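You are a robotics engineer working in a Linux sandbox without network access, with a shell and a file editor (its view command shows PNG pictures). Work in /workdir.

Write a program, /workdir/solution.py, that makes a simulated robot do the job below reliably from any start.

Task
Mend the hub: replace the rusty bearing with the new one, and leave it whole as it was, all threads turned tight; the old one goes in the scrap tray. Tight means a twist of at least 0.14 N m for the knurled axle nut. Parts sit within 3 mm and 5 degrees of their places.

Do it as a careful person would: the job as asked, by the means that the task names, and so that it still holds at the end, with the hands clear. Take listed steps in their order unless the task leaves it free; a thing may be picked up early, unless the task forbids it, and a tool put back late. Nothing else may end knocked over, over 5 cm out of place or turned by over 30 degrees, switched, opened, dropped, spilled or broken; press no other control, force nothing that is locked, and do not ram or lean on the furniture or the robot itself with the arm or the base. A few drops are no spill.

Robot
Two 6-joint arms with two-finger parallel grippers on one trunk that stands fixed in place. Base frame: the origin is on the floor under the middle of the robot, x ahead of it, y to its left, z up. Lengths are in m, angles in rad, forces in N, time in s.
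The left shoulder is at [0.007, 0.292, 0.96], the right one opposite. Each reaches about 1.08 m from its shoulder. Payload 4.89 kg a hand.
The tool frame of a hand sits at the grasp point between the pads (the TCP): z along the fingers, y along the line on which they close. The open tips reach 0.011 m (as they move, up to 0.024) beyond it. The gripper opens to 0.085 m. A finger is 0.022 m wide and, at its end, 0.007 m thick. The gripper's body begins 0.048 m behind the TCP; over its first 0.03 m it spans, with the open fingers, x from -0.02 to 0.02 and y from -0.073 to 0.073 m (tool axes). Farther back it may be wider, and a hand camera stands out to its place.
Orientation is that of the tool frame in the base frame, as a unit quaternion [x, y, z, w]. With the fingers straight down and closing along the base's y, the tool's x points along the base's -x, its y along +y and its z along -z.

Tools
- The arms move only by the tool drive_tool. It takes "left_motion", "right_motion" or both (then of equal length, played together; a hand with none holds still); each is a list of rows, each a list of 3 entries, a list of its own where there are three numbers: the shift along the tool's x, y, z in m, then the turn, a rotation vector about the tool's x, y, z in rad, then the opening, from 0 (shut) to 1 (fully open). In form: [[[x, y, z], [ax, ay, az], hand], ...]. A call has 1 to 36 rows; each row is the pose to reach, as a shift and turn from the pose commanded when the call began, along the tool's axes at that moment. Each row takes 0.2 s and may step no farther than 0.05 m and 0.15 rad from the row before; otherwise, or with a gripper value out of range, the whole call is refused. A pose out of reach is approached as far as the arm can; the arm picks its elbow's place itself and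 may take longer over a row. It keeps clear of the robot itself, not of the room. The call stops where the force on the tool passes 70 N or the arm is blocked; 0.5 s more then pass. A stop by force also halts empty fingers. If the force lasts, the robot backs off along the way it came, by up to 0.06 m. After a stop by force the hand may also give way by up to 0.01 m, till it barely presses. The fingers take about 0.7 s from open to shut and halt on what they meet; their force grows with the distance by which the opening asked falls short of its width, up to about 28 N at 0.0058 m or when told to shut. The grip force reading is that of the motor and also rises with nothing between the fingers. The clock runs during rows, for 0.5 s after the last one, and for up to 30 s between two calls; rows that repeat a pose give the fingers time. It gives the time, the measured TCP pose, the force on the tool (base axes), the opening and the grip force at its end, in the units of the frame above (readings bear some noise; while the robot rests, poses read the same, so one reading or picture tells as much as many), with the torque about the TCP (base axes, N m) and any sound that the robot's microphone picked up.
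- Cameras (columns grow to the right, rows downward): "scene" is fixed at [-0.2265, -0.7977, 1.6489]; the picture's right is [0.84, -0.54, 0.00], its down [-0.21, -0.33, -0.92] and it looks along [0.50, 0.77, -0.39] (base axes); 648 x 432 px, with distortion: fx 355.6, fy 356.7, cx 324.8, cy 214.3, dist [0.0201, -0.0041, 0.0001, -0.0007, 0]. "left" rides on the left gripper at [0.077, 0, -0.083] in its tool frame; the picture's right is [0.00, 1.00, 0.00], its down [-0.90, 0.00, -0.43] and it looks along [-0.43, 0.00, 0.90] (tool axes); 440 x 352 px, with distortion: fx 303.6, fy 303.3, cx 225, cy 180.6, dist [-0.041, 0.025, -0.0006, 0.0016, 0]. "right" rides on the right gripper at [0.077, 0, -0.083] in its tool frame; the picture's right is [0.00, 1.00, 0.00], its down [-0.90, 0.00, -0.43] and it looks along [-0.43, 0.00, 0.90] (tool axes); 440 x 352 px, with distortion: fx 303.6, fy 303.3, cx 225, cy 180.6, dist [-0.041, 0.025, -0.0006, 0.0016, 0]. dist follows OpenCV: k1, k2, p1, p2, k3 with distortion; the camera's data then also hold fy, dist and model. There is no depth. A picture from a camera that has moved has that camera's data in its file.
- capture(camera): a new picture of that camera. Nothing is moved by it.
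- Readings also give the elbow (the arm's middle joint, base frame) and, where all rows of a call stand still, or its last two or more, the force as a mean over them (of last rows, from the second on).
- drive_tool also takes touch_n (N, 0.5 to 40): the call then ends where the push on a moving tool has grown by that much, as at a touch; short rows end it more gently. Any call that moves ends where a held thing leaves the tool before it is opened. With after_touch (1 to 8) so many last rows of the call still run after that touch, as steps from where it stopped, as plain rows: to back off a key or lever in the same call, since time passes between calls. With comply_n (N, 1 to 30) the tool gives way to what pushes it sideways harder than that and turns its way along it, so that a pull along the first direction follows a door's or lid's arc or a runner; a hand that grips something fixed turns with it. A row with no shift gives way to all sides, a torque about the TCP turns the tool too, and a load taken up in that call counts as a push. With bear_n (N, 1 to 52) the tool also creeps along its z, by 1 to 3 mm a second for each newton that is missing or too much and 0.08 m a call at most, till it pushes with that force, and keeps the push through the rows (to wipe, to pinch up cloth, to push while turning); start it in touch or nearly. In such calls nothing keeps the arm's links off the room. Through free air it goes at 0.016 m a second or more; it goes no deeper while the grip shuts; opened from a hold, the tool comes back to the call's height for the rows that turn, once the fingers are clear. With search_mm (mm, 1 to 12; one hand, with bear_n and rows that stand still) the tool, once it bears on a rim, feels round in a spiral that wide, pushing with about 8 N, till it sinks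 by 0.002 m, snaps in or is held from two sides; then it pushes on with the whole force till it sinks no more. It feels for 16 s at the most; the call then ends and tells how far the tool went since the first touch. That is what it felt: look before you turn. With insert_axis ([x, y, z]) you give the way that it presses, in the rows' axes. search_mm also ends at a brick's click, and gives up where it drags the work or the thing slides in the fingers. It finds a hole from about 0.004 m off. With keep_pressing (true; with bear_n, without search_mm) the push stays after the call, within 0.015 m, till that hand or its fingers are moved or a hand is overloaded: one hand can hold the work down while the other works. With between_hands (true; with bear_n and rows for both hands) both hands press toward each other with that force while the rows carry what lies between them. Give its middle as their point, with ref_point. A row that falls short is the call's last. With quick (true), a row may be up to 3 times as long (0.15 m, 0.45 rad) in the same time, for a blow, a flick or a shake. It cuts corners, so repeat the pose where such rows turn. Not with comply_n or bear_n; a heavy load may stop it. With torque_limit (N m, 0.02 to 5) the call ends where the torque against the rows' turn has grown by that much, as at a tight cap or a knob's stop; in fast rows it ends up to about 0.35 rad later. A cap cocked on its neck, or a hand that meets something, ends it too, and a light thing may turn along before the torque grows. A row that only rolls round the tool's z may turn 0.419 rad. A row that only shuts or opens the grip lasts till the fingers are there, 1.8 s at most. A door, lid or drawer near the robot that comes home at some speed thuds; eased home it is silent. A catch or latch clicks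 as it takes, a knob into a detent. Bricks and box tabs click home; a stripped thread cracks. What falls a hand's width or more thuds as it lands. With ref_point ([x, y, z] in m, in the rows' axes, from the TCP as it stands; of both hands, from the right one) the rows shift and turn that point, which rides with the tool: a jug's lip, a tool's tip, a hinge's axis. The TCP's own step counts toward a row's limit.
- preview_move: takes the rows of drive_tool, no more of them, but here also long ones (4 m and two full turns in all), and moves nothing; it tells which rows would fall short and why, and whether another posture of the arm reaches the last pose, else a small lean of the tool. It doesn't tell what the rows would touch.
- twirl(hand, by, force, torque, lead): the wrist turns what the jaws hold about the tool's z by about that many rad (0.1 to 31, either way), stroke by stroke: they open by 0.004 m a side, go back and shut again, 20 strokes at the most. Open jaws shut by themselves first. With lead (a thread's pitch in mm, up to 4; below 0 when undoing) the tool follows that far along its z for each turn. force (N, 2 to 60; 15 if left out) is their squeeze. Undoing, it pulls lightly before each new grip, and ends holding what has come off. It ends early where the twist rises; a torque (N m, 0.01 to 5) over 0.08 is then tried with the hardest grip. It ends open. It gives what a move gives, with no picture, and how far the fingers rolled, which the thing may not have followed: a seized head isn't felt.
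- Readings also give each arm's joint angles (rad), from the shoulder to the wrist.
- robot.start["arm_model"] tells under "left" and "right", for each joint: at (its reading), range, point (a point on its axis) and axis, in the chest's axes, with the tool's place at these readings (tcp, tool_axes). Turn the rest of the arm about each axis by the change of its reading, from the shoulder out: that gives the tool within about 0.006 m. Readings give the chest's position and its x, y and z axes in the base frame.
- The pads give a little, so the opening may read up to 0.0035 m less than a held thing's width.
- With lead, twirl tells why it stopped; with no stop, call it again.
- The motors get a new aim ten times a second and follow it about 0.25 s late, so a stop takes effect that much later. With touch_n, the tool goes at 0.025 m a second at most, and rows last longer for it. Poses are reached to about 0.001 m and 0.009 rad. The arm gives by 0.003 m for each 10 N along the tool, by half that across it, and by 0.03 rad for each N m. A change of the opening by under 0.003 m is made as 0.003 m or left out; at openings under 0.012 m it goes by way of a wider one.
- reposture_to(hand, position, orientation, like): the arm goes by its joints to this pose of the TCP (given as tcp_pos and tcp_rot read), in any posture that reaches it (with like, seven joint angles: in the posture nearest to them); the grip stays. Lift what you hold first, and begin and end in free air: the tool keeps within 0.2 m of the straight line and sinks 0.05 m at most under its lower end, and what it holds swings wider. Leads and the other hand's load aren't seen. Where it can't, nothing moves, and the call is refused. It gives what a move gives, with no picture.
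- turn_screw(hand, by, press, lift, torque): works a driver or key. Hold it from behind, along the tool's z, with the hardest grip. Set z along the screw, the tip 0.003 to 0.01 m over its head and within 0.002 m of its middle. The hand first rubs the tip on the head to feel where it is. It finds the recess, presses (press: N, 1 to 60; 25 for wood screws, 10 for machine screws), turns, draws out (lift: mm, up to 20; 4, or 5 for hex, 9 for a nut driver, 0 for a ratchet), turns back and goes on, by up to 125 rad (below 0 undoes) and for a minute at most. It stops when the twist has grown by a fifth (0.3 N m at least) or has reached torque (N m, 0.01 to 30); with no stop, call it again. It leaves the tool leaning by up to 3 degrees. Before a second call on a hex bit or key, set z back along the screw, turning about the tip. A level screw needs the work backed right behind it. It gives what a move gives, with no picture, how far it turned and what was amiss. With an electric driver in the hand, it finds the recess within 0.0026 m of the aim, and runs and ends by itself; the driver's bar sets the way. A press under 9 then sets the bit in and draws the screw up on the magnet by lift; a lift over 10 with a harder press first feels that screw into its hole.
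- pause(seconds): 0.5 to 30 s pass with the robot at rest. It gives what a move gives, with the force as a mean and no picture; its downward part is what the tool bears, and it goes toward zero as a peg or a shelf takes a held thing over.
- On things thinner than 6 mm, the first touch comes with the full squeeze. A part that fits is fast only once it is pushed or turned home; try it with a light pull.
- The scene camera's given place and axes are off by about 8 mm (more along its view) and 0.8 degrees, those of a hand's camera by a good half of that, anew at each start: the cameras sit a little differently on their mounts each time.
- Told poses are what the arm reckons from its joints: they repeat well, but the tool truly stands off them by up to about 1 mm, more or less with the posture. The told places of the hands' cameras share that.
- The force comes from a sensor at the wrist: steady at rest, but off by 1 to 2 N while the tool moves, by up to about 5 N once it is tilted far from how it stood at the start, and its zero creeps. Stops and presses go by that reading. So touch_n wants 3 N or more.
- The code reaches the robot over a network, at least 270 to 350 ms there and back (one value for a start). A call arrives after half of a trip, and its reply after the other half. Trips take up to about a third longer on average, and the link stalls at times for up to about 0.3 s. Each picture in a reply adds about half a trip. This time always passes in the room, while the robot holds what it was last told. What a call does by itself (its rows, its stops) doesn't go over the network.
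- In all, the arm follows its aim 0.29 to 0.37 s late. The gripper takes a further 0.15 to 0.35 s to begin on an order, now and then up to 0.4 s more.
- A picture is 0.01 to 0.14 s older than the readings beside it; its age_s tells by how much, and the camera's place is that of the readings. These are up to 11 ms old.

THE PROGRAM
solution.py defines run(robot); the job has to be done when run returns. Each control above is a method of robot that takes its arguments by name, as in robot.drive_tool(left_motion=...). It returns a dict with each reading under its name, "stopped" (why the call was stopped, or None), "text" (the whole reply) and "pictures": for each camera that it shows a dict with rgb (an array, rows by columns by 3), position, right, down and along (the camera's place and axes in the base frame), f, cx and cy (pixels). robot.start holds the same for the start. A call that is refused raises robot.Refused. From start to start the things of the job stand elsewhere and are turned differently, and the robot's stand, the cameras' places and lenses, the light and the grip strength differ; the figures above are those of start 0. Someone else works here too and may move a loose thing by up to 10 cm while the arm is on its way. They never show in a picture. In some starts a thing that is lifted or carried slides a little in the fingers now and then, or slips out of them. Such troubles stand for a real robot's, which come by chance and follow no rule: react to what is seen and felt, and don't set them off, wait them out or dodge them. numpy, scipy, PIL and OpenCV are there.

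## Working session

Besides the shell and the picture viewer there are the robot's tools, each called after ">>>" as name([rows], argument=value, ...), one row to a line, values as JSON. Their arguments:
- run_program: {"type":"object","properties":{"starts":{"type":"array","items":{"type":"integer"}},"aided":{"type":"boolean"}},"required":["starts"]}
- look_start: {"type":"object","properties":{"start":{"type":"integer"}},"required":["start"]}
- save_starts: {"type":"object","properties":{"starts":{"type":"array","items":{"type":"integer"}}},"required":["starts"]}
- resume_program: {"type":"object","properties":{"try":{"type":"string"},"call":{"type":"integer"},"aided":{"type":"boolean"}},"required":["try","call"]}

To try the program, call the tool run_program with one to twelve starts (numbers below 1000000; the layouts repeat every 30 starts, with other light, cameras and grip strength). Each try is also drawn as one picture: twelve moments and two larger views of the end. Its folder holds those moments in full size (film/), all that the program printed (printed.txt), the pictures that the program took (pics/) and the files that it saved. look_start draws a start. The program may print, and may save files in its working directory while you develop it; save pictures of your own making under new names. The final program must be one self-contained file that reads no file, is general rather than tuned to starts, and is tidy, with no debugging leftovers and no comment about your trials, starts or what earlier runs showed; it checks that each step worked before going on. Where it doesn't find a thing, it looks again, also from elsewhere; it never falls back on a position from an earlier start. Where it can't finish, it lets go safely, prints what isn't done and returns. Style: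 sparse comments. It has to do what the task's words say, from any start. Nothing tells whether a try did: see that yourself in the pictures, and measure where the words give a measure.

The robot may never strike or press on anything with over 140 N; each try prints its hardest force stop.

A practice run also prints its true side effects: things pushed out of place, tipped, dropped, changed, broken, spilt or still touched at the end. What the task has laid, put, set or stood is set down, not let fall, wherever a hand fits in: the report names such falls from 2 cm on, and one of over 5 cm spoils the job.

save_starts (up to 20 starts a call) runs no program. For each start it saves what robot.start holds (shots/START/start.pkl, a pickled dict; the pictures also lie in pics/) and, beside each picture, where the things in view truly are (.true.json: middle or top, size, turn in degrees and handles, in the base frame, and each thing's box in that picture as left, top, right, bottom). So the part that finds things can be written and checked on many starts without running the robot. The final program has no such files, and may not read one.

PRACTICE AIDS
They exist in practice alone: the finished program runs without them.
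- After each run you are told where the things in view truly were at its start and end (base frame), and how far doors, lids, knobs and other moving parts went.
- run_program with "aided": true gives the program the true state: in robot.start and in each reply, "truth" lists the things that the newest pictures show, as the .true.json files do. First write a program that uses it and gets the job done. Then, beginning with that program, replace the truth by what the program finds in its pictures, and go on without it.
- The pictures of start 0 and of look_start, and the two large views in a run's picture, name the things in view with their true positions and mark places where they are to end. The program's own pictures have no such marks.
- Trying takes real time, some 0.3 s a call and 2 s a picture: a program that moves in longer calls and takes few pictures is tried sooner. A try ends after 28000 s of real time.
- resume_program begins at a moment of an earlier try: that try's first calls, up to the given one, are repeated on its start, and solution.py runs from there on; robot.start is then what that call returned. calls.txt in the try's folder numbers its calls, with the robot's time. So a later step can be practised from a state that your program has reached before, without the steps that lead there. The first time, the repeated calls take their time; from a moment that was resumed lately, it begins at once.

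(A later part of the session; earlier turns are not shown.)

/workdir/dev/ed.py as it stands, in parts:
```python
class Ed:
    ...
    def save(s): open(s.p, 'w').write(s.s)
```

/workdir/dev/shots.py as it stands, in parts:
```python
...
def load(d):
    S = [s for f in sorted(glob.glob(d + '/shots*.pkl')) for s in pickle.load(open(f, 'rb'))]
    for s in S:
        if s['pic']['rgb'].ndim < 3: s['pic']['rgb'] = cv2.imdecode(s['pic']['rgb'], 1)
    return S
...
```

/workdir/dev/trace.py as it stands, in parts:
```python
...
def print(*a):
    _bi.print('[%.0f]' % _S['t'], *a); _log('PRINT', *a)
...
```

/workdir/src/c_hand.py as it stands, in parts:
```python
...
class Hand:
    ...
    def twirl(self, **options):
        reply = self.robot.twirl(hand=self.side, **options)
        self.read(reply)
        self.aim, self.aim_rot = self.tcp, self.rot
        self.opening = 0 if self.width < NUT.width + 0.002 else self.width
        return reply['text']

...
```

>>> run_program(starts=[230,231,232,233,234,235,236,237,238,239])

```text
start 230: the program ran to its end; ended at 1210 s after 418 calls; force stops 0; side effects: none; picture: runs/029_start230/film.png
truly, at the start (base frame, m): new bearing middle [0.634, 0.018, 0.855], turned -20.0 degrees; hub shell middle [0.64, -0.11, 0.932], turned -90.0 degrees; dust cover middle [0.64, -0.11, 0.972], turned -90.0 degrees; knurled axle nut middle [0.64, -0.11, 0.986], turned -90.0 degrees; scrap top [0.68, -0.3, 0.854], turned -90.0 degrees; scrap tray middle [0.68, -0.3, 0.861], turned -90.0 degrees; foot pump pedal middle [0.45, -0.59, 0.867], turned to -0.0 degrees (shut 0.0, open 24.0); axle vise middle [0.64, -0.11, 0.922], turned -90.0 degrees; tumble dryer water tank middle [0.513, 0.079, 0.768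], slid to 0.0 (shut 0.0, open 0.2); tumble dryer program dial middle [0.431, -0.105, 0.776], turned to -0.0 degrees (shut 0.0, open 315.0); tumble dryer start button middle [0.439, -0.365, 0.76], slid to -0.0 (shut 0.0, open 0.002); washing machine start button middle [0.464, 0.275, 0.76], slid to -0.0 (shut 0.0, open 0.002)
truly, at the end (base frame, m): new bearing middle [0.64, -0.11, 0.901], turned -66.0 degrees; hub shell middle [0.64, -0.11, 0.932], turned -90.0 degrees; dust cover middle [0.64, -0.11, 0.972], turned -90.0 degrees; knurled axle nut middle [0.64, -0.11, 0.986], turned -107.0 degrees; rusty bearing middle [0.682, -0.3, 0.859], turned -90.0 degrees; scrap top [0.68, -0.3, 0.854], turned -90.0 degrees; foot pump pedal middle [0.45, -0.59, 0.867], turned to -0.0 degrees (shut 0.0, open 24.0)
truly, parts that move: foot pump pedal turns from 0 (shut) to 24 (open) degrees: -0 at the start, -0 to -0 on the way, -0 at the end; tumble dryer water tank slides from 0 (shut) to 200 (open) mm: 0 at the start, 0 to 0 on the way, 0 at the end; tumble dryer program dial turns from 0 (shut) to 315 (open) degrees: -0 at the start, -0 to -0 on the way, -0 at the end; tumble dryer start button slides from 0 (shut) to 2 (open) mm: -0 at the start, -0 to -0 on the way, -0 at the end; washing machine start button slides from 0 (shut) to 2 (open) mm: -0 at the start, -0 to -0 on the way, -0 at the end; tumble dryer power button slides from 0 (shut) to 2 (open) mm: -0 at the start, -0 to -0 on the way, -0 at the end; tumble dryer door turns from 0 (shut) to 130 (open) degrees: 0 at the start, 0 to 0 on the way, 0 at the end; washing machine power button slides from 0 (shut) to 2 (open) mm: -0 at the start, -0 to -0 on the way, -0 at the end
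The hub is mended.

start 231: the program ran to its end; ended at 1268 s after 458 calls; force stops 0; side effects: none; picture: runs/029_start231/film.png
truly, at the start (base frame, m): new bearing middle [0.769, 0.025, 0.855], turned -47.0 degrees; hub shell middle [0.74, -0.11, 0.932], turned -90.0 degrees; dust cover middle [0.74, -0.11, 0.972], turned -90.0 degrees; knurled axle nut middle [0.74, -0.11, 0.986], turned -90.0 degrees; scrap top [0.78, -0.3, 0.854], turned -90.0 degrees
truly, at the end (base frame, m): new bearing middle [0.74, -0.11, 0.901], turned 13.0 degrees; hub shell middle [0.74, -0.11, 0.932], turned -93.0 degrees; dust cover middle [0.74, -0.11, 0.972], turned -90.0 degrees; knurled axle nut middle [0.74, -0.11, 0.986], turned -105.0 degrees; rusty bearing middle [0.781, -0.3, 0.859], turned -90.0 degrees; scrap top [0.78, -0.3, 0.854], turned -90.0 degrees; foot pump pedal middle [0.55, -0.59, 0.867], turned to -0.0 degrees (shut 0.0, open 24.0)
truly, parts that move: tumble dryer program dial turns from 0 (shut) to 315 (open) degrees: -0 at the start, -0 to -0 on the way, -0 at the end; tumble dryer water tank slides from 0 (shut) to 200 (open) mm: 0 at the start, 0 to 0 on the way, 0 at the end; tumble dryer power button slides from 0 (shut) to 2 (open) mm: -0 at the start, -0 to -0 on the way, -0 at the end; tumble dryer start button slides from 0 (shut) to 2 (open) mm: -0 at the start, -0 to -0 on the way, -0 at the end; foot pump pedal turns from 0 (shut) to 24 (open) degrees: -0 at the start, -0 to -0 on the way, -0 at the end; tumble dryer door turns from 0 (shut) to 130 (open) degrees: 0 at the start, 0 to 0 on the way, 0 at the end; washing machine start button slides from 0 (shut) to 2 (open) mm: -0 at the start, -0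 to -0 on the way, -0 at the end; washing machine power button slides from 0 (shut) to 2 (open) mm: -0 at the start, -0 to -0 on the way, -0 at the end
Setback: the new bearing has been moved.
The hub is mended.

start 232: the program ran to its end; ended at 1265 s after 424 calls; force stops 0; side effects: none; picture: runs/029_start232/film.png
truly, at the start (base frame, m): new bearing middle [0.676, 0.025, 0.855], turned 13.0 degrees; hub shell middle [0.74, -0.11, 0.932], turned -90.0 degrees; dust cover middle [0.74, -0.11, 0.972], turned -90.0 degrees; knurled axle nut middle [0.74, -0.11, 0.986], turned -90.0 degrees; scrap top [0.78, -0.3, 0.854], turned -90.0 degrees; tumble dryer water tank middle [0.613, 0.078, 0.768], slid to 0.0 (shut 0.0, open 0.2); axle vise middle [0.74, -0.11, 0.922], turned -90.0 degrees; washing machine start button middle [0.564, 0.275, 0.76], slid to -0.0 (shut 0.0, open 0.002); foot pump pedal middle [0.55, -0.59, 0.867], turned to -0.0 degrees (shut 0.0, open 24.0); tumble dryer program dial middle [0.531, -0.105, 0.776], turned to -0.0 degrees (shut 0.0, open 315.0)
truly, at the end (base frame, m): new bearing middle [0.74, -0.111, 0.901], turned 13.0 degrees; hub shell middle [0.74, -0.111, 0.932], turned -90.0 degrees; dust cover middle [0.74, -0.11, 0.972], turned -91.0 degrees; knurled axle nut middle [0.74, -0.111, 0.986], turned 79.0 degrees; rusty bearing middle [0.782, -0.3, 0.859], turned -75.0 degrees; scrap top [0.78, -0.3, 0.854], turned -90.0 degrees; foot pump pedal middle [0.55, -0.59, 0.867], turned to -0.0 degrees (shut 0.0, open 24.0)
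truly, parts that move: tumble dryer water tank slides from 0 (shut) to 200 (open) mm: 0 at the start, 0 to 0 on the way, 0 at the end; washing machine start button slides from 0 (shut) to 2 (open) mm: -0 at the start, -0 to -0 on the way, -0 at the end; foot pump pedal turns from 0 (shut) to 24 (open) degrees: -0 at the start, -0 to -0 on the way, -0 at the end; tumble dryer program dial turns from 0 (shut) to 315 (open) degrees: -0 at the start, -0 to -0 on the way, -0 at the end; tumble dryer power button slides from 0 (shut) to 2 (open) mm: -0 at the start, -0 to -0 on the way, -0 at the end; tumble dryer start button slides from 0 (shut) to 2 (open) mm: -0 at the start, -0 to -0 on the way, -0 at the end; tumble dryer door turns from 0 (shut) to 130 (open) degrees: 0 at the start, 0 to 0 on the way, 0 at the end; washing machine power button slides from 0 (shut) to 2 (open) mm: -0 at the start, -0 to -0 on the way, -0 at the end
The hub is mended.

start 233: the program ran to its end; ended at 1215 s after 424 calls; force stops 0; side effects: none; picture: runs/029_start233/film.png
truly, at the start (base frame, m): new bearing middle [0.475, -0.102, 0.855], turned -97.0 degrees; hub shell middle [0.54, -0.21, 0.932], turned -90.0 degrees; dust cover middle [0.54, -0.21, 0.972], turned -90.0 degrees; knurled axle nut middle [0.54, -0.21, 0.986], turned -90.0 degrees; scrap top [0.58, -0.4, 0.854], turned -90.0 degrees; axle vise middle [0.54, -0.21, 0.922], turned -90.0 degrees; scrap tray middle [0.58, -0.4, 0.861], turned -90.0 degrees
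truly, at the end (base frame, m): new bearing middle [0.54, -0.21, 0.901], turned -52.0 degrees; hub shell middle [0.54, -0.21, 0.932], turned -90.0 degrees; dust cover middle [0.54, -0.21, 0.972], turned -90.0 degrees; knurled axle nut middle [0.54, -0.21, 0.986], turned -135.0 degrees; rusty bearing middle [0.581, -0.401, 0.859], turned -75.0 degrees; scrap top [0.58, -0.4, 0.854], turned -90.0 degrees; foot pump pedal middle [0.35, -0.69, 0.867], turned to -0.0 degrees (shut 0.0, open 24.0); scrap tray middle [0.58, -0.4, 0.861], turned -90.0 degrees; tumble dryer start button middle [0.339, -0.465, 0.76], slid to -0.0 (shut 0.0, open 0.002)
truly, parts that move: tumble dryer program dial turns from 0 (shut) to 315 (open) degrees: -0 at the start, -0 to -0 on the way, -0 at the end; tumble dryer water tank slides from 0 (shut) to 200 (open) mm: 0 at the start, 0 to 0 on the way, 0 at the end; tumble dryer power button slides from 0 (shut) to 2 (open) mm: -0 at the start, -0 to -0 on the way, -0 at the end; tumble dryer start button slides from 0 (shut) to 2 (open) mm: -0 at the start, -0 to -0 on the way, -0 at the end; foot pump pedal turns from 0 (shut) to 24 (open) degrees: -0 at the start, -0 to -0 on the way, -0 at the end; tumble dryer door turns from 0 (shut) to 130 (open) degrees: 0 at the start, 0 to 0 on the way, 0 at the end; washing machine start button slides from 0 (shut) to 2 (open) mm: -0 at the start, -0 to -0 on the way, -0 at the end; washing machine power button slides from 0 (shut) to 2 (open) mm: -0 at the start, -0 to -0 on the way, -0 at the end
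The hub is mended.

start 234: the program ran to its end; ended at 1188 s after 405 calls; force stops 0; side effects: none; picture: runs/029_start234/film.png
truly, at the start (base frame, m): new bearing middle [0.564, -0.135, 0.855], turned 45.0 degrees; hub shell middle [0.69, -0.21, 0.932], turned -90.0 degrees; dust cover middle [0.69, -0.21, 0.972], turned -90.0 degrees; knurled axle nut middle [0.69, -0.21, 0.986], turned -90.0 degrees; scrap top [0.73, -0.4, 0.854], turned -90.0 degrees; foot pump pedal middle [0.5, -0.69, 0.867], turned to -0.0 degrees (shut 0.0, open 24.0); scrap tray middle [0.73, -0.4, 0.861], turned -90.0 degrees; tumble dryer start button middle [0.489, -0.465, 0.76], slid to -0.0 (shut 0.0, open 0.002); tumble dryer water tank middle [0.563, -0.021, 0.768], slid to 0.0 (shut 0.0, open 0.2); tumble dryer power button middle [0.489, -0.36, 0.76], slid to -0.0 (shut 0.0, open 0.002); axle vise middle [0.69, -0.21, 0.922], turned -90.0 degrees; washing machine start button middle [0.514, 0.175, 0.76], slid to -0.0 (shut 0.0, open 0.002)
truly, at the end (base frame, m): new bearing middle [0.69, -0.21, 0.901], turned 45.0 degrees; hub shell middle [0.69, -0.21, 0.932], turned -90.0 degrees; dust cover middle [0.69, -0.21, 0.972], turned -90.0 degrees; knurled axle nut middle [0.69, -0.21, 0.986], turned 46.0 degrees; rusty bearing middle [0.732, -0.401, 0.859], turned -75.0 degrees; scrap top [0.73, -0.4, 0.854], turned -90.0 degrees; foot pump pedal middle [0.5, -0.69, 0.867], turned to -0.0 degrees (shut 0.0, open 24.0)
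truly, parts that move: foot pump pedal turns from 0 (shut) to 24 (open) degrees: -0 at the start, -0 to -0 on the way, -0 at the end; tumble dryer start button slides from 0 (shut) to 2 (open) mm: -0 at the start, -0 to -0 on the way, -0 at the end; tumble dryer water tank slides from 0 (shut) to 200 (open) mm: 0 at the start, 0 to 0 on the way, 0 at the end; tumble dryer power button slides from 0 (shut) to 2 (open) mm: -0 at the start, -0 to -0 on the way, -0 at the end; washing machine start button slides from 0 (shut) to 2 (open) mm: -0 at the start, -0 to -0 on the way, -0 at the end; tumble dryer program dial turns from 0 (shut) to 315 (open) degrees: -0 at the start, -0 to -0 on the way, -0 at the end; tumble dryer door turns from 0 (shut) to 130 (open) degrees: 0 at the start, 0 to 0 on the way, 0 at the end; washing machine power button slides from 0 (shut) to 2 (open) mm: -0 at the start, -0 to -0 on the way, -0 at the end
The hub is mended.

start 235: the program ran to its end; ended at 1281 s after 449 calls; force stops 0; side effects: none; picture: runs/029_start235/film.png
truly, at the start (base frame, m): new bearing middle [0.549, -0.056, 0.855], turned -133.0 degrees; hub shell middle [0.54, -0.16, 0.932], turned -90.0 degrees; dust cover middle [0.54, -0.16, 0.972], turned -90.0 degrees; knurled axle nut middle [0.54, -0.16, 0.986], turned -90.0 degrees; scrap top [0.58, -0.35, 0.854], turned -90.0 degrees; scrap tray middle [0.58, -0.35, 0.861], turned -90.0 degrees; leaflet middle [0.796, -0.257, 0.978], turned -89.0 degrees; axle vise middle [0.54, -0.16, 0.922], turned -90.0 degrees
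truly, at the end (base frame, m): new bearing middle [0.54, -0.16, 0.901], turned -142.0 degrees; hub shell middle [0.54, -0.16, 0.932], turned -90.0 degrees; dust cover middle [0.54, -0.16, 0.972], turned -90.0 degrees; knurled axle nut middle [0.54, -0.16, 0.986], turned 77.0 degrees; rusty bearing middle [0.582, -0.351, 0.859], turned -90.0 degrees; scrap top [0.58, -0.35, 0.854], turned -90.0 degrees; foot pump pedal middle [0.35, -0.64, 0.867], turned to -0.0 degrees (shut 0.0, open 24.0); scrap tray middle [0.58, -0.35, 0.861], turned -90.0 degrees
truly, parts that move: tumble dryer program dial turns from 0 (shut) to 315 (open) degrees: -0 at the start, -0 to -0 on the way, -0 at the end; tumble dryer water tank slides from 0 (shut) to 200 (open) mm: 0 at the start, 0 to 0 on the way, 0 at the end; tumble dryer power button slides from 0 (shut) to 2 (open) mm: -0 at the start, -0 to -0 on the way, -0 at the end; tumble dryer door turns from 0 (shut) to 130 (open) degrees: 0 at the start, 0 to 0 on the way, 0 at the end; washing machine start button slides from 0 (shut) to 2 (open) mm: -0 at the start, -0 to -0 on the way, -0 at the end; washing machine power button slides from 0 (shut) to 2 (open) mm: -0 at the start, -0 to -0 on the way, -0 at the end; tumble dryer start button slides from 0 (shut) to 2 (open) mm: -0 at the start, -0 to -0 on the way, -0 at the end; foot pump pedal turns from 0 (shut) to 24 (open) degrees: -0 at the start, -0 to -0 on the way, -0 at the end
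Setback: the new bearing slipped.
The hub is mended.

start 236: the program ran to its end; ended at 1257 s after 449 calls; force stops 0; side effects: none; picture: runs/029_start236/film.png
truly, at the start (base frame, m): new bearing middle [0.741, 0.03, 0.855], turned -38.0 degrees; hub shell middle [0.74, -0.11, 0.932], turned -90.0 degrees; dust cover middle [0.74, -0.11, 0.972], turned -90.0 degrees; knurled axle nut middle [0.74, -0.11, 0.986], turned -90.0 degrees; scrap top [0.78, -0.3, 0.854], turned -90.0 degrees; scrap tray middle [0.78, -0.3, 0.861], turned -90.0 degrees; foot pump pedal middle [0.55, -0.59, 0.867], turned to -0.0 degrees (shut 0.0, open 24.0); axle vise middle [0.74, -0.11, 0.922], turned -90.0 degrees; tumble dryer start button middle [0.539, -0.365, 0.76], slid to -0.0 (shut 0.0, open 0.002); tumble dryer power button middle [0.539, -0.26, 0.76], slid to -0.0 (shut 0.0, open 0.002); tumble dryer water tank middle [0.613, 0.079, 0.768], slid to 0.0 (shut 0.0, open 0.2); tumble dryer program dial middle [0.531, -0.105, 0.776], turned to -0.0 degrees (shut 0.0, open 315.0)
truly, at the end (base frame, m): new bearing middle [0.74, -0.11, 0.901], turned -83.0 degrees; hub shell middle [0.74, -0.109, 0.932], turned -90.0 degrees; dust cover middle [0.74, -0.11, 0.972], turned -90.0 degrees; knurled axle nut middle [0.74, -0.11, 0.986], turned -108.0 degrees; rusty bearing middle [0.782, -0.3, 0.859], turned -75.0 degrees; scrap top [0.78, -0.3, 0.854], turned -90.0 degrees; foot pump pedal middle [0.55, -0.59, 0.867], turned to -0.0 degrees (shut 0.0, open 24.0)
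truly, parts that move: foot pump pedal turns from 0 (shut) to 24 (open) degrees: -0 at the start, -0 to -0 on the way, -0 at the end; tumble dryer start button slides from 0 (shut) to 2 (open) mm: -0 at the start, -0 to -0 on the way, -0 at the end; tumble dryer power button slides from 0 (shut) to 2 (open) mm: -0 at the start, -0 to -0 on the way, -0 at the end; tumble dryer water tank slides from 0 (shut) to 200 (open) mm: 0 at the start, 0 to 0 on the way, 0 at the end; tumble dryer program dial turns from 0 (shut) to 315 (open) degrees: -0 at the start, -0 to -0 on the way, -0 at the end; tumble dryer door turns from 0 (shut) to 130 (open) degrees: 0 at the start, 0 to 0 on the way, 0 at the end; washing machine start button slides from 0 (shut) to 2 (open) mm: -0 at the start, -0 to -0 on the way, -0 at the end; washing machine power button slides from 0 (shut) to 2 (open) mm: -0 at the start, -0 to -0 on the way, -0 at the end
Setback: the dust cover has been moved.
The hub is mended.

start 237: the program ran to its end; ended at 2858 s after 740 calls; force stops 0; side effects: none; picture: runs/029_start237/film.png
truly, at the start (base frame, m): new bearing middle [0.702, 0.055, 0.855], turned -40.0 degrees; hub shell middle [0.64, -0.11, 0.932], turned -90.0 degrees; dust cover middle [0.64, -0.11, 0.972], turned -90.0 degrees; knurled axle nut middle [0.64, -0.11, 0.986], turned -90.0 degrees; scrap top [0.68, -0.3, 0.854], turned -90.0 degrees; axle vise middle [0.64, -0.11, 0.922], turned -90.0 degrees; tumble dryer water tank middle [0.513, 0.078, 0.768], slid to 0.0 (shut 0.0, open 0.2); scrap tray middle [0.68, -0.3, 0.861], turned -90.0 degrees; foot pump pedal middle [0.45, -0.59, 0.867], turned to -0.0 degrees (shut 0.0, open 24.0); washing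 machine start button middle [0.464, 0.275, 0.76], slid to -0.0 (shut 0.0, open 0.002); tumble dryer start button middle [0.439, -0.365, 0.76], slid to -0.0 (shut 0.0, open 0.002); tumble dryer power button middle [0.439, -0.26, 0.76], slid to -0.0 (shut 0.0, open 0.002); leaflet middle [0.838, -0.127, 0.978], turned -89.0 degrees
truly, at the end (base frame, m): new bearing middle [0.64, -0.11, 0.901], turned -42.0 degrees; hub shell middle [0.64, -0.11, 0.932], turned 88.0 degrees; dust cover middle [0.64, -0.11, 0.972], turned -74.0 degrees; knurled axle nut middle [0.64, -0.11, 0.986], turned 78.0 degrees; rusty bearing middle [0.681, -0.3, 0.859], turned -89.0 degrees; scrap top [0.68, -0.3, 0.854], turned -90.0 degrees; foot pump pedal middle [0.45, -0.59, 0.867], turned to -0.0 degrees (shut 0.0, open 24.0)
truly, parts that move: tumble dryer water tank slides from 0 (shut) to 200 (open) mm: 0 at the start, 0 to 0 on the way, 0 at the end; foot pump pedal turns from 0 (shut) to 24 (open) degrees: -0 at the start, -0 to -0 on the way, -0 at the end; washing machine start button slides from 0 (shut) to 2 (open) mm: -0 at the start, -0 to -0 on the way, -0 at the end; tumble dryer start button slides from 0 (shut) to 2 (open) mm: -0 at the start, -0 to -0 on the way, -0 at the end; tumble dryer power button slides from 0 (shut) to 2 (open) mm: -0 at the start, -0 to -0 on the way, -0 at the end; tumble dryer program dial turns from 0 (shut) to 315 (open) degrees: -0 at the start, -0 to -0 on the way, -0 at the end; tumble dryer door turns from 0 (shut) to 130 (open) degrees: 0 at the start, 0 to 0 on the way, 0 at the end; washing machine power button slides from 0 (shut) to 2 (open) mm: -0 at the start, -0 to -0 on the way, -0 at the end
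Setback: the hub shell slipped.
Setback: the hub shell slipped.
The hub is mended.

start 238: the program ran to its end; ended at 1205 s after 439 calls; force stops 0; side effects: none; picture: runs/029_start238/film.png
truly, at the start (base frame, m): new bearing middle [0.61, 0.036, 0.855], turned -33.0 degrees; hub shell middle [0.59, -0.11, 0.932], turned -90.0 degrees; dust cover middle [0.59, -0.11, 0.972], turned -90.0 degrees; knurled axle nut middle [0.59, -0.11, 0.986], turned -90.0 degrees; scrap top [0.63, -0.3, 0.854], turned -90.0 degrees; scrap tray middle [0.63, -0.3, 0.861], turned -90.0 degrees; foot pump pedal middle [0.4, -0.59, 0.867], turned to -0.0 degrees (shut 0.0, open 24.0); axle vise middle [0.59, -0.11, 0.922], turned -90.0 degrees; tumble dryer water tank middle [0.463, 0.079, 0.768], slid to 0.0 (shut 0.0, open 0.2); leaflet middle [0.849, -0.2, 0.978], turned -90.0 degrees
truly, at the end (base frame, m): new bearing middle [0.59, -0.109, 0.901], turned -34.0 degrees; hub shell middle [0.59, -0.11, 0.932], turned -90.0 degrees; dust cover middle [0.59, -0.11, 0.972], turned -90.0 degrees; knurled axle nut middle [0.59, -0.11, 0.986], turned 72.0 degrees; rusty bearing middle [0.631, -0.3, 0.859], turned -75.0 degrees; scrap top [0.63, -0.3, 0.854], turned -90.0 degrees; foot pump pedal middle [0.4, -0.59, 0.867], turned to -0.0 degrees (shut 0.0, open 24.0)
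truly, parts that move: foot pump pedal turns from 0 (shut) to 24 (open) degrees: -0 at the start, -0 to -0 on the way, -0 at the end; tumble dryer water tank slides from 0 (shut) to 200 (open) mm: 0 at the start, 0 to 0 on the way, 0 at the end; tumble dryer program dial turns from 0 (shut) to 315 (open) degrees: -0 at the start, -0 to -0 on the way, -0 at the end; tumble dryer door turns from 0 (shut) to 130 (open) degrees: 0 at the start, 0 to 0 on the way, 0 at the end; washing machine start button slides from 0 (shut) to 2 (open) mm: -0 at the start, -0 to -0 on the way, -0 at the end; washing machine power button slides from 0 (shut) to 2 (open) mm: -0 at the start, -0 to -0 on the way, -0 at the end; tumble dryer power button slides from 0 (shut) to 2 (open) mm: -0 at the start, -0 to -0 on the way, -0 at the end; tumble dryer start button slides from 0 (shut) to 2 (open) mm: -0 at the start, -0 to -0 on the way, -0 at the end
The hub is mended.

start 239: the program ran to its end; ended at 765 s after 262 calls; force stops 0; side effects: none; picture: runs/029_start239/film.png
truly, at the start (base frame, m): new bearing middle [0.545, -0.054, 0.855], turned -62.0 degrees; hub shell middle [0.64, -0.11, 0.932], turned -90.0 degrees; dust cover middle [0.64, -0.11, 0.972], turned -90.0 degrees; knurled axle nut middle [0.64, -0.11, 0.986], turned -90.0 degrees; scrap top [0.68, -0.3, 0.854], turned -90.0 degrees; tumble dryer water tank middle [0.513, 0.078, 0.768], slid to 0.0 (shut 0.0, open 0.2); axle vise middle [0.64, -0.11, 0.922], turned -90.0 degrees; foot pump pedal middle [0.45, -0.59, 0.867], turned to -0.0 degrees (shut 0.0, open 24.0); scrap tray middle [0.68, -0.3, 0.861], turned -90.0 degrees; washing machine start button middle [0.464,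 0.275, 0.76], slid to -0.0 (shut 0.0, open 0.002)
truly, at the end (base frame, m): new bearing middle [0.545, -0.054, 0.855], turned -62.0 degrees; spacer sleeve middle [0.569, 0.11, 0.875], turned -90.0 degrees; hub shell middle [0.52, -0.26, 0.885], turned -90.0 degrees; dust cover middle [0.64, 0.031, 0.856], turned -90.0 degrees; knurled axle nut middle [0.52, -0.18, 0.857], turned -103.0 degrees; rusty bearing middle [0.702, -0.336, 0.859], turned -172.0 degrees; scrap top [0.682, -0.307, 0.854], turned -91.0 degrees; foot pump pedal middle [0.45, -0.59, 0.867], turned to -0.0 degrees (shut 0.0, open 24.0)
truly, parts that move: tumble dryer water tank slides from 0 (shut) to 200 (open) mm: 0 at the start, 0 to 0 on the way, 0 at the end; foot pump pedal turns from 0 (shut) to 24 (open) degrees: -0 at the start, -0 to -0 on the way, -0 at the end; washing machine start button slides from 0 (shut) to 2 (open) mm: -0 at the start, -0 to -0 on the way, -0 at the end; tumble dryer program dial turns from 0 (shut) to 315 (open) degrees: -0 at the start, -0 to -0 on the way, -0 at the end; tumble dryer start button slides from 0 (shut) to 2 (open) mm: -0 at the start, -0 to -0 on the way, -0 at the end; tumble dryer door turns from 0 (shut) to 130 (open) degrees: 0 at the start, 0 to 0 on the way, 0 at the end; tumble dryer power button slides from 0 (shut) to 2 (open) mm: -0 at the start, -0 to -0 on the way, -0 at the end; washing machine power button slides from 0 (shut) to 2 (open) mm: -0 at the start, -0 to -0 on the way, -0 at the end
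Setback: the rusty bearing slipped.
Stopped, as there is no way to grip the rusty bearing. Not done: take off the rusty bearing; fit the new bearing; fit the spacer sleeve; fit the hub shell; fit the dust cover; tighten the axle nut; leave the rusty bearing in the scrap tray.
```

```bash
cd /workdir; sed -n 200,262p runs/029_start239/calls.txt | awk '{printf "%s %s %s; ", $1,$2,substr($4,1,4)}'; echo; grep -n twirl runs/029_start237/calls.txt | tr '\n' ';'; python3 - <<'E'
from PIL import Image, ImageDraw
import glob, json
def pics(d): return sorted(glob.glob(f'runs/{d}/pics/*_right.png'),key=lambda f:int(f.split('/')[-1].split('_')[0]))
fs=pics('029_start239')[-20:]
W=Image.new('RGB',(352*5,282*4))
for i,f in enumerate(fs):
    m=Image.open(f).convert('RGB').resize((352,282)); ImageDraw.Draw(m).text((4,4),f[-13:],fill='yellow'); W.paste(m,((i%5)*352,(i//5)*282))
W.save('/tmp/s239.png')
E
```

```text
200 631.2 driv; 201 631.5 capt; 202 633.5 driv; 203 633.8 capt; 204 637.0 driv; 205 637.3 capt; 206 638.9 driv; 207 639.1 capt; 208 640.9 prev; 209 642.9 driv; 210 646.9 driv; 211 650.5 driv; 212 651.7 driv; 213 654.0 driv; 214 661.0 driv; 215 663.6 driv; 216 664.1 prev; 217 669.0 driv; 218 670.8 driv; 219 672.9 driv; 220 673.1 capt; 221 674.7 driv; 222 675.0 capt; 223 677.6 driv; 224 677.9 capt; 225 679.5 driv; 226 679.8 capt; 227 683.1 driv; 228 683.4 capt; 229 686.8 driv; 230 687.1 capt; 231 690.4 driv; 232 690.7 capt; 233 700.9 prev; 234 704.1 driv; 235 704.5 capt; 236 706.0 driv; 237 706.3 capt; 238 711.9 driv; 239 716.6 driv; 240 716.9 capt; 241 720.3 driv; 242 720.6 capt; 243 724.0 driv; 244 727.2 driv; 245 727.4 capt; 246 731.0 driv; 247 731.3 capt; 248 733.3 driv; 249 733.6 capt; 250 736.4 driv; 251 736.7 capt; 252 738.2 driv; 253 738.6 capt; 254 740.3 driv; 255 740.6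 capt; 256 742.1 driv; 257 742.5 capt; 258 745.6 driv; 259 745.9 capt; 260 749.2 driv; 261 749.5 capt; 262 764.7 driv; 
75:75 239.1 s twirl;86:86 328.9 s twirl;101:101 431.1 s twirl;112:112 516.1 s twirl;122:122 595.7 s twirl;133:133 680.9 s twirl;144:144 770.2 s twirl;154:154 851.5 s twirl;169:169 941.4 s twirl;180:180 1026.8 s twirl;195:195 1116.0 s twirl;205:205 1197.0 s twirl;216:216 1281.8 s twirl;228:228 1365.1 s twirl;239:239 1449.6 s twirl;253:253 1538.5 s twirl;264:264 1629.1 s twirl;278:278 1731.3 s twirl;292:292 1760.5 s twirl;691:691 2696.2 s twirl;703:703 2782.4 s twirl;715:715 2817.3 s twirl;
```

View /tmp/s239.png

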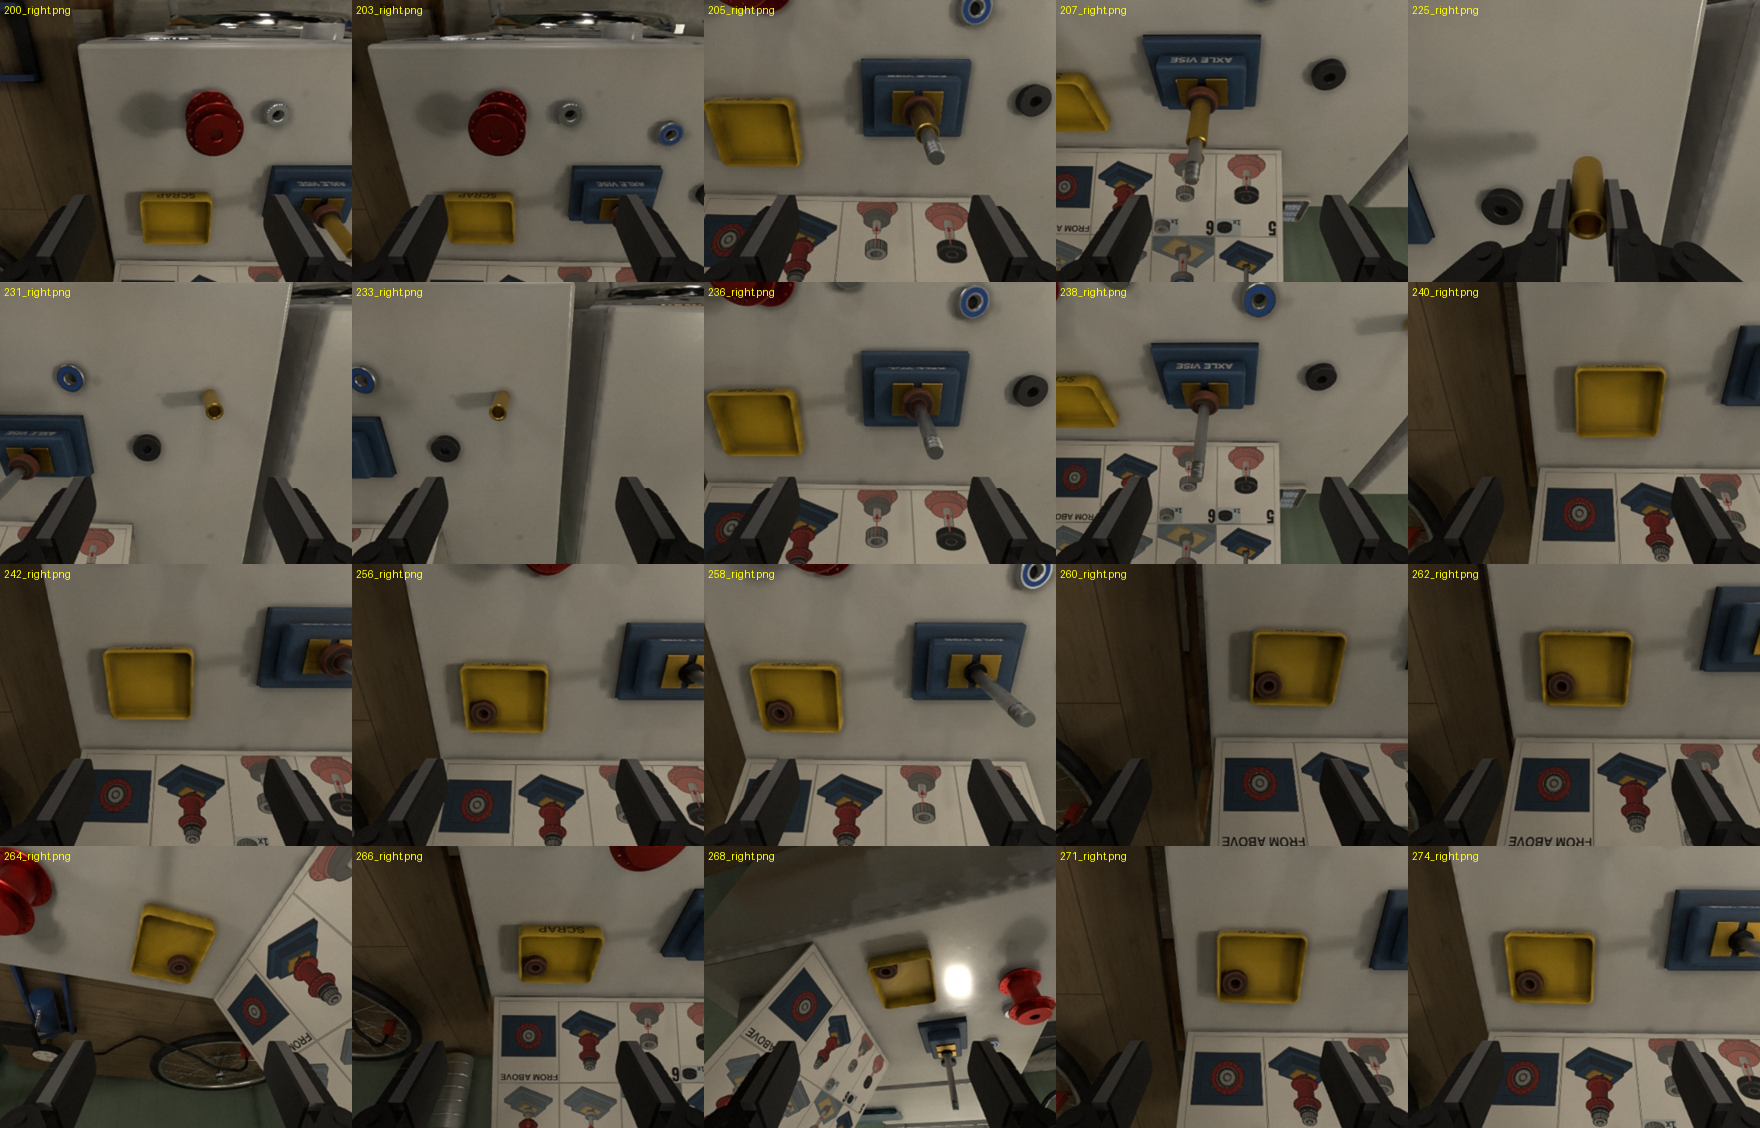

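View /workdir/runs/029_start237/film.png

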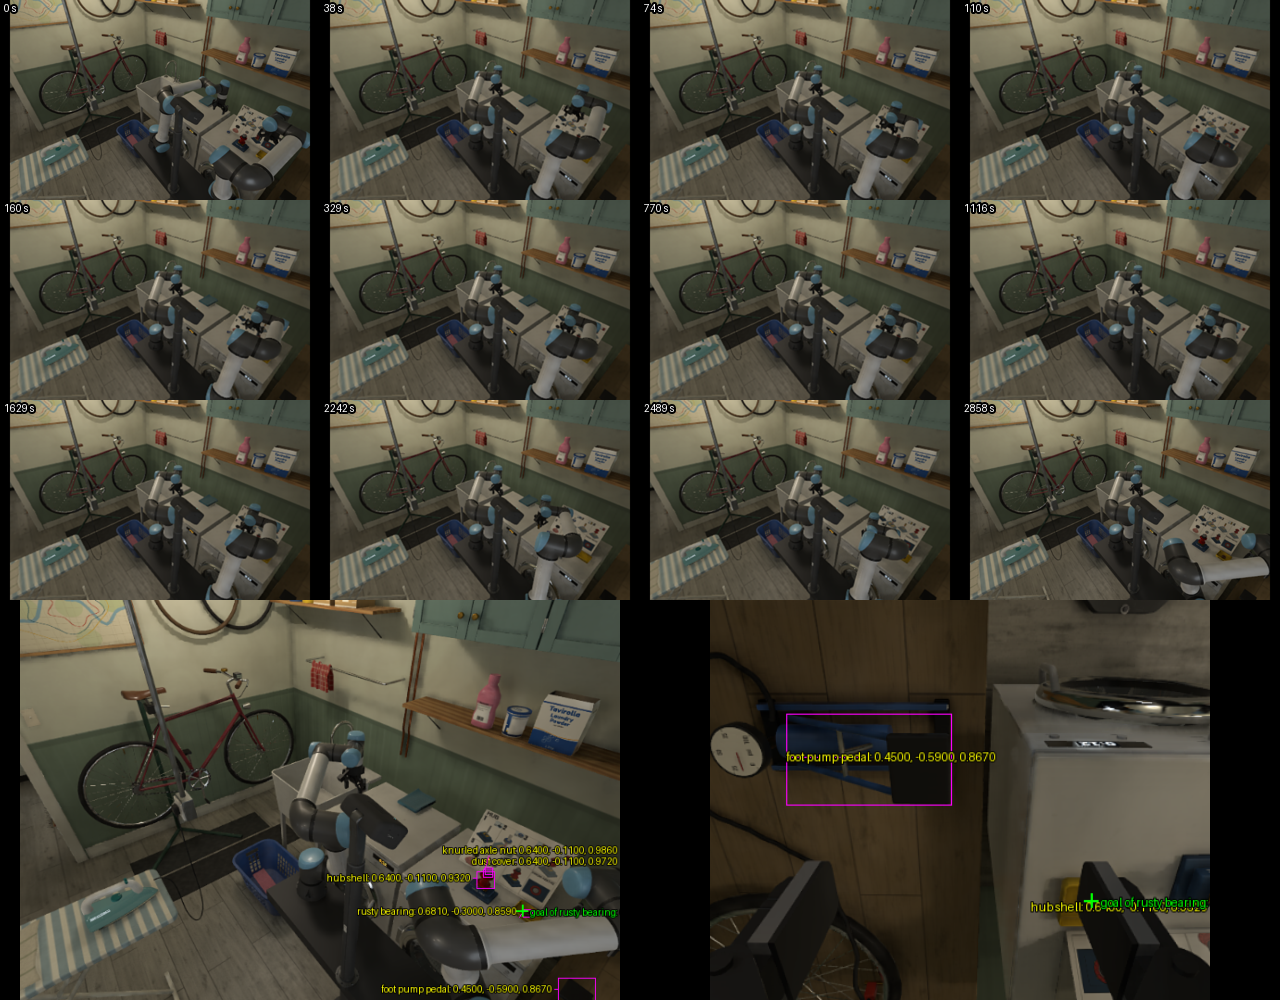

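```bash
cd /workdir && sed -n 60,104p runs/029_start237/calls.txt | awk '{printf "%s %s %s; ", $1,$2,substr($4,1,4)}'; echo; for d in runs/02[789]_*; do echo -n "$(grep -c twirl $d/calls.txt) "; done; echo; python3 - <<'E'
from PIL import Image, ImageDraw
import glob, json
def pics(d): return sorted(glob.glob(f'runs/{d}/pics/*_right.png'),key=lambda f:int(f.split('/')[-1].split('_')[0]))
fs=[]
for f in pics('029_start237'):
    j=json.load(open(f[:-3]+'json')); p=j['position']; a=j['along']
    n=int(f.split('/')[-1].split('_')[0])
    if n<340 and abs(p[1]+0.11)<0.05 and a[2]>-0.99 and abs(a[0])<0.2 or n<340 and abs(p[1]+0.11)<0.05 and a[0]>0.7: fs.append(f)
print(len(fs),len(pics('029_start237')))
fs=fs[:24]
W=Image.new('RGB',(220*8,260*3))
for i,f in enumerate(fs):
    m=Image.open(f).convert('RGB').crop((90,70,220,224)).resize((220,260),Image.LANCZOS); ImageDraw.Draw(m).text((4,4),f[-13:],fill='yellow'); W.paste(m,((i%8)*220,(i//8)*260))
W.save('/tmp/s237.png')
E
```

```text
60 142.7 driv; 61 142.9 capt; 62 146.3 driv; 63 146.6 capt; 64 159.8 driv; 65 160.1 capt; 66 162.0 driv; 67 162.3 capt; 68 163.7 prev; 69 165.4 driv; 70 169.0 driv; 71 170.1 driv; 72 171.3 driv; 73 172.4 driv; 74 173.6 driv; 75 239.1 twir; 76 240.4 driv; 77 243.8 driv; 78 247.2 driv; 79 247.4 capt; 80 249.4 driv; 81 249.7 capt; 82 250.8 prev; 83 252.6 driv; 84 256.1 driv; 85 257.3 driv; 86 328.9 twir; 87 330.2 driv; 88 333.6 driv; 89 337.0 driv; 90 337.2 capt; 91 339.2 driv; 92 339.4 capt; 93 340.6 prev; 94 342.4 driv; 95 345.9 driv; 96 347.1 driv; 97 348.2 driv; 98 349.4 driv; 99 350.6 driv; 100 351.7 driv; 101 431.1 twir; 102 432.2 driv; 103 434.6 driv; 104 434.9 capt; 
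6 6 6 6 6 6 6 7 6 6 3 6 6 6 6 6 6 6 6 6 6 6 6 6 6 6 6 22 6 3 
20 159
```

View /tmp/s237.png

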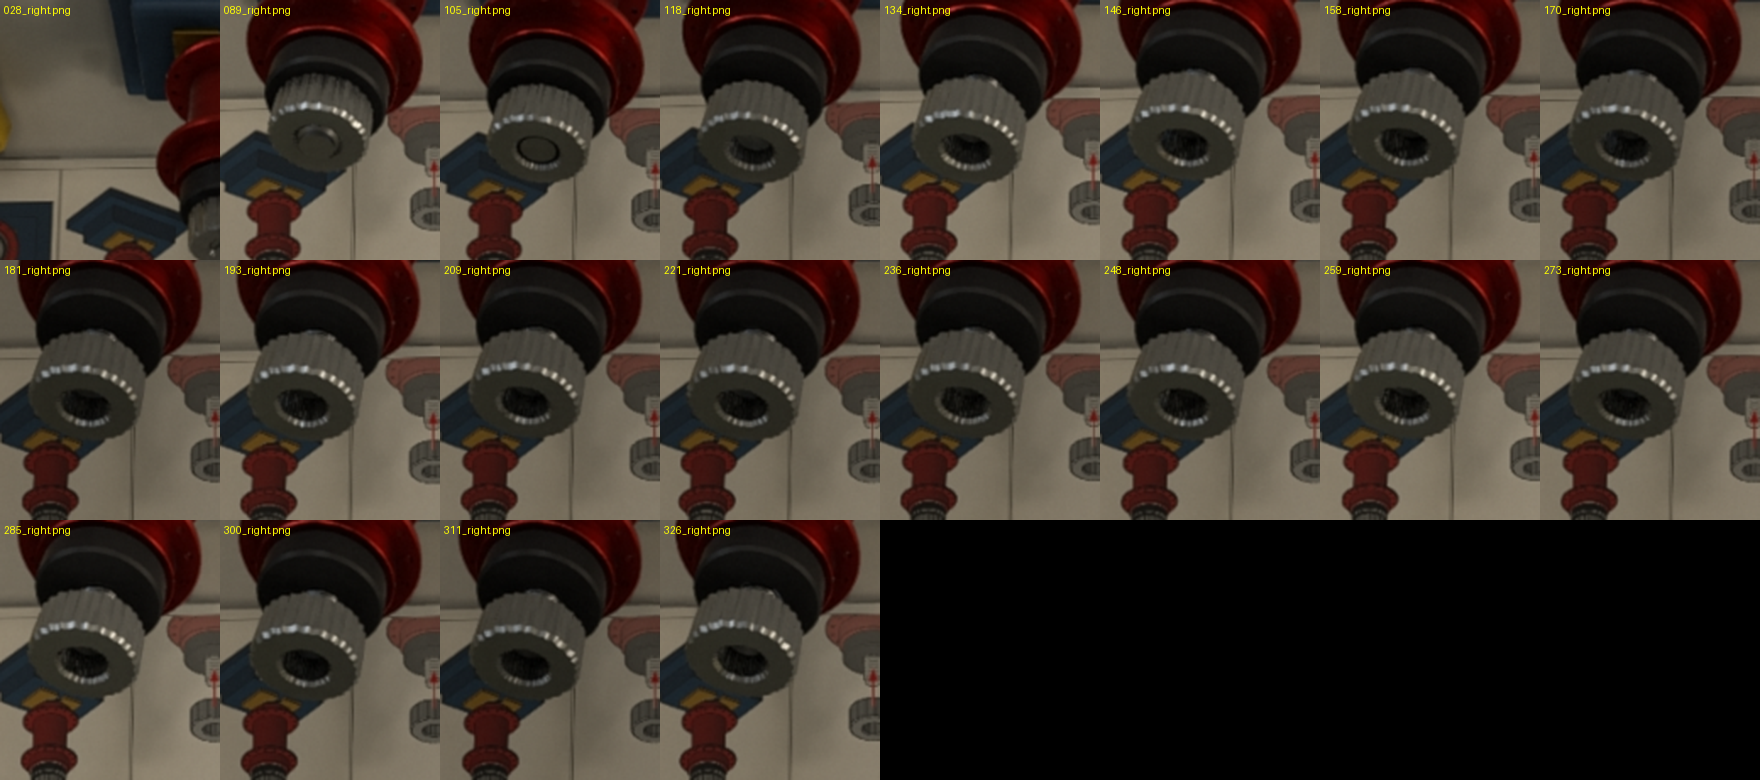

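```bash
cd /workdir && sed -n 101,145p runs/029_start237/calls.txt | awk '{printf "%s %s %s; ", $1,$2,substr($4,1,4)}'; echo; sed -n 264,300p runs/029_start237/calls.txt | awk '{printf "%s %s %s; ", $1,$2,substr($4,1,4)}'; cat > solution.py <<'E'
import numpy as np
def show(tag, r):
    print(tag, r['right_tcp_pos'], 'w', r['right_gripper_width'], 'F', r['right_ft_force'], 'g', r.get('right_grasp_force'),
          ' | '.join(l for l in r['text'].split('\n') if l and not l.startswith(('left_', 'right_', 'chest', 't:', 'truth')))[:400])
def run(robot):
    show('start', robot.start)
    show('twirl', robot.twirl(hand='right', by=-25, force=30, lead=-1.75))
    show('shut', robot.drive_tool(right_motion=[[[0, 0, 0], [0, 0, 0], 0]]))
    show('pull', robot.drive_tool(right_motion=[[[0, 0, -0.0012 * k], [0, 0, 0], 0] for k in range(1, 11)], touch_n=5))
    show('rest', robot.pause(seconds=1))
    robot.capture(camera='right')
E
grep -h -A3 "twirl" runs/022_start30/log.txt | grep -E "twirl" | cut -c1-420 | head -4; grep -h "reach_round <axle nut" runs/022_start*/log.txt | cut -c1-120 | head -14
```

```text
101 431.1 twir; 102 432.2 driv; 103 434.6 driv; 104 434.9 capt; 105 436.8 driv; 106 437.1 capt; 107 438.4 prev; 108 440.9 driv; 109 444.4 driv; 110 445.6 driv; 111 446.7 driv; 112 516.1 twir; 113 517.2 driv; 114 519.5 driv; 115 519.8 capt; 116 521.7 driv; 117 522.0 capt; 118 523.4 prev; 119 525.2 driv; 120 528.7 driv; 121 529.9 driv; 122 595.7 twir; 123 596.9 driv; 124 600.1 driv; 125 603.4 driv; 126 603.7 capt; 127 605.6 driv; 128 605.9 capt; 129 607.1 prev; 130 608.9 driv; 131 612.4 driv; 132 613.6 driv; 133 680.9 twir; 134 682.1 driv; 135 685.4 driv; 136 688.8 driv; 137 689.1 capt; 138 691.0 driv; 139 691.3 capt; 140 692.5 prev; 141 694.9 driv; 142 698.5 driv; 143 699.6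 driv; 144 770.2 twir; 145 771.4 driv; 
264 1629.1 twir; 265 1630.3 driv; 266 1632.5 driv; 267 1632.8 capt; 268 1634.7 driv; 269 1635.0 capt; 270 1636.5 prev; 271 1638.3 driv; 272 1641.8 driv; 273 1643.0 driv; 274 1644.1 driv; 275 1645.3 driv; 276 1646.5 driv; 277 1647.6 driv; 278 1731.3 twir; 279 1732.5 driv; 280 1734.9 driv; 281 1735.2 capt; 282 1737.1 driv; 283 1737.4 capt; 284 1738.9 prev; 285 1741.4 driv; 286 1744.9 driv; 287 1746.1 driv; 288 1747.2 driv; 289 1748.4 driv; 290 1749.5 driv; 291 1750.7 driv; 292 1760.5 twir; 293 1762.5 driv; 294 1762.9 prev; 295 1763.2 prev; 296 1763.6 prev; 297 1766.9 driv; 298 1770.3 driv; 299 1775.7 driv; 300 1776.0 capt;  264.1        #84 twirl {'by': -25, 'force': 30, 'lead': -1.75} p [0.7408, -0.1102, 1.0076] F [-0.8, 0.2, 0.0] Tz -0.02 w 0.044 fingers rolled: -12.409 | strokes: 6
 357.1        #98 twirl {'by': -25, 'force': 30, 'lead': -1.75} p [0.7402, -0.1098, 1.0111] F [-0.2, -0.1, 0.5] Tz -0.02 w 0.0432 fingers rolled: -15.533 | strokes: 6
 448.6        #113 twirl {'by': -25, 'force': 30, 'lead': -1.75} p [0.7405, -0.1099, 1.0203] F [0.2, 0.6, -0.7] Tz -0.01 w 0.0288 fingers rolled: -15.533 | strokes: 6 | stopped: it has come off its thread and is still held
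1209.8      #434 twirl {'by': 25, 'force': 20, 'lead': 1.75, 'torque': 0.26} p [0.7403, -0.109, 1.01] F [-0.5, 0.4, 1.1] Tz -0.02 w 0.0424 fingers rolled: 18.151 | strokes: 7
 187.1        reach_round <axle nut [ 0.7406 -0.1095  0.9785] tilt 0.00 err_mm [ 0.6  0.5 -0.5]>
 274.7        reach_round <axle nut [ 0.7406 -0.1095  0.9819] tilt 0.00 err_mm [ 0.6  0.5 -0.1]>
 367.8        reach_round <axle nut [ 0.7406 -0.1095  0.9864] tilt 0.00 err_mm [0.6 0.5 0.4]>
1100.4          reach_round <axle nut [ 0.6205 -0.1801  0.8499] tilt 0.00 G err_mm [ 0.5  0.9 -0.1]> (0)
1220.9      reach_round <axle nut [ 0.7395 -0.1099  0.9848] tilt 0.00 err_mm [-0.5  0.1  0.8]>
1307.4      reach_round <axle nut [ 0.7395 -0.1099  0.9803] tilt 0.00 err_mm [-0.5  0.1  1.3]>
1350.0      reach_round <axle nut [ 0.7395 -0.1099  0.9792] tilt 0.00 err_mm [-0.5  0.1  0.2]>
 143.1        reach_round <axle nut [ 0.69   -0.16    0.9793] tilt 0.00 err_mm [ 0.  -0.   0.3]>
 230.5        reach_round <axle nut [ 0.69   -0.16    0.9829] tilt 0.00 err_mm [ 0.  -0.   0.9]>
 318.9        reach_round <axle nut [ 0.69   -0.16    0.9863] tilt 0.00 err_mm [ 0.  -0.   0.3]>
 408.4        reach_round <axle nut [ 0.69   -0.16    0.9896] tilt 0.00 err_mm [ 0.  -0.   0.6]>
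 953.1          reach_round <axle nut [ 0.5705 -0.23    0.8503] tilt 0.00 G err_mm [ 0.5 -0.   0.3]> (0)
1071.0      reach_round <axle nut [ 0.69   -0.16    0.9844] tilt 0.00 err_mm [ 0.  -0.   0.4]>
1161.4      reach_round <axle nut [ 0.69   -0.16    0.9795] tilt 0.00 err_mm [ 0.  -0.   0.5]>
```

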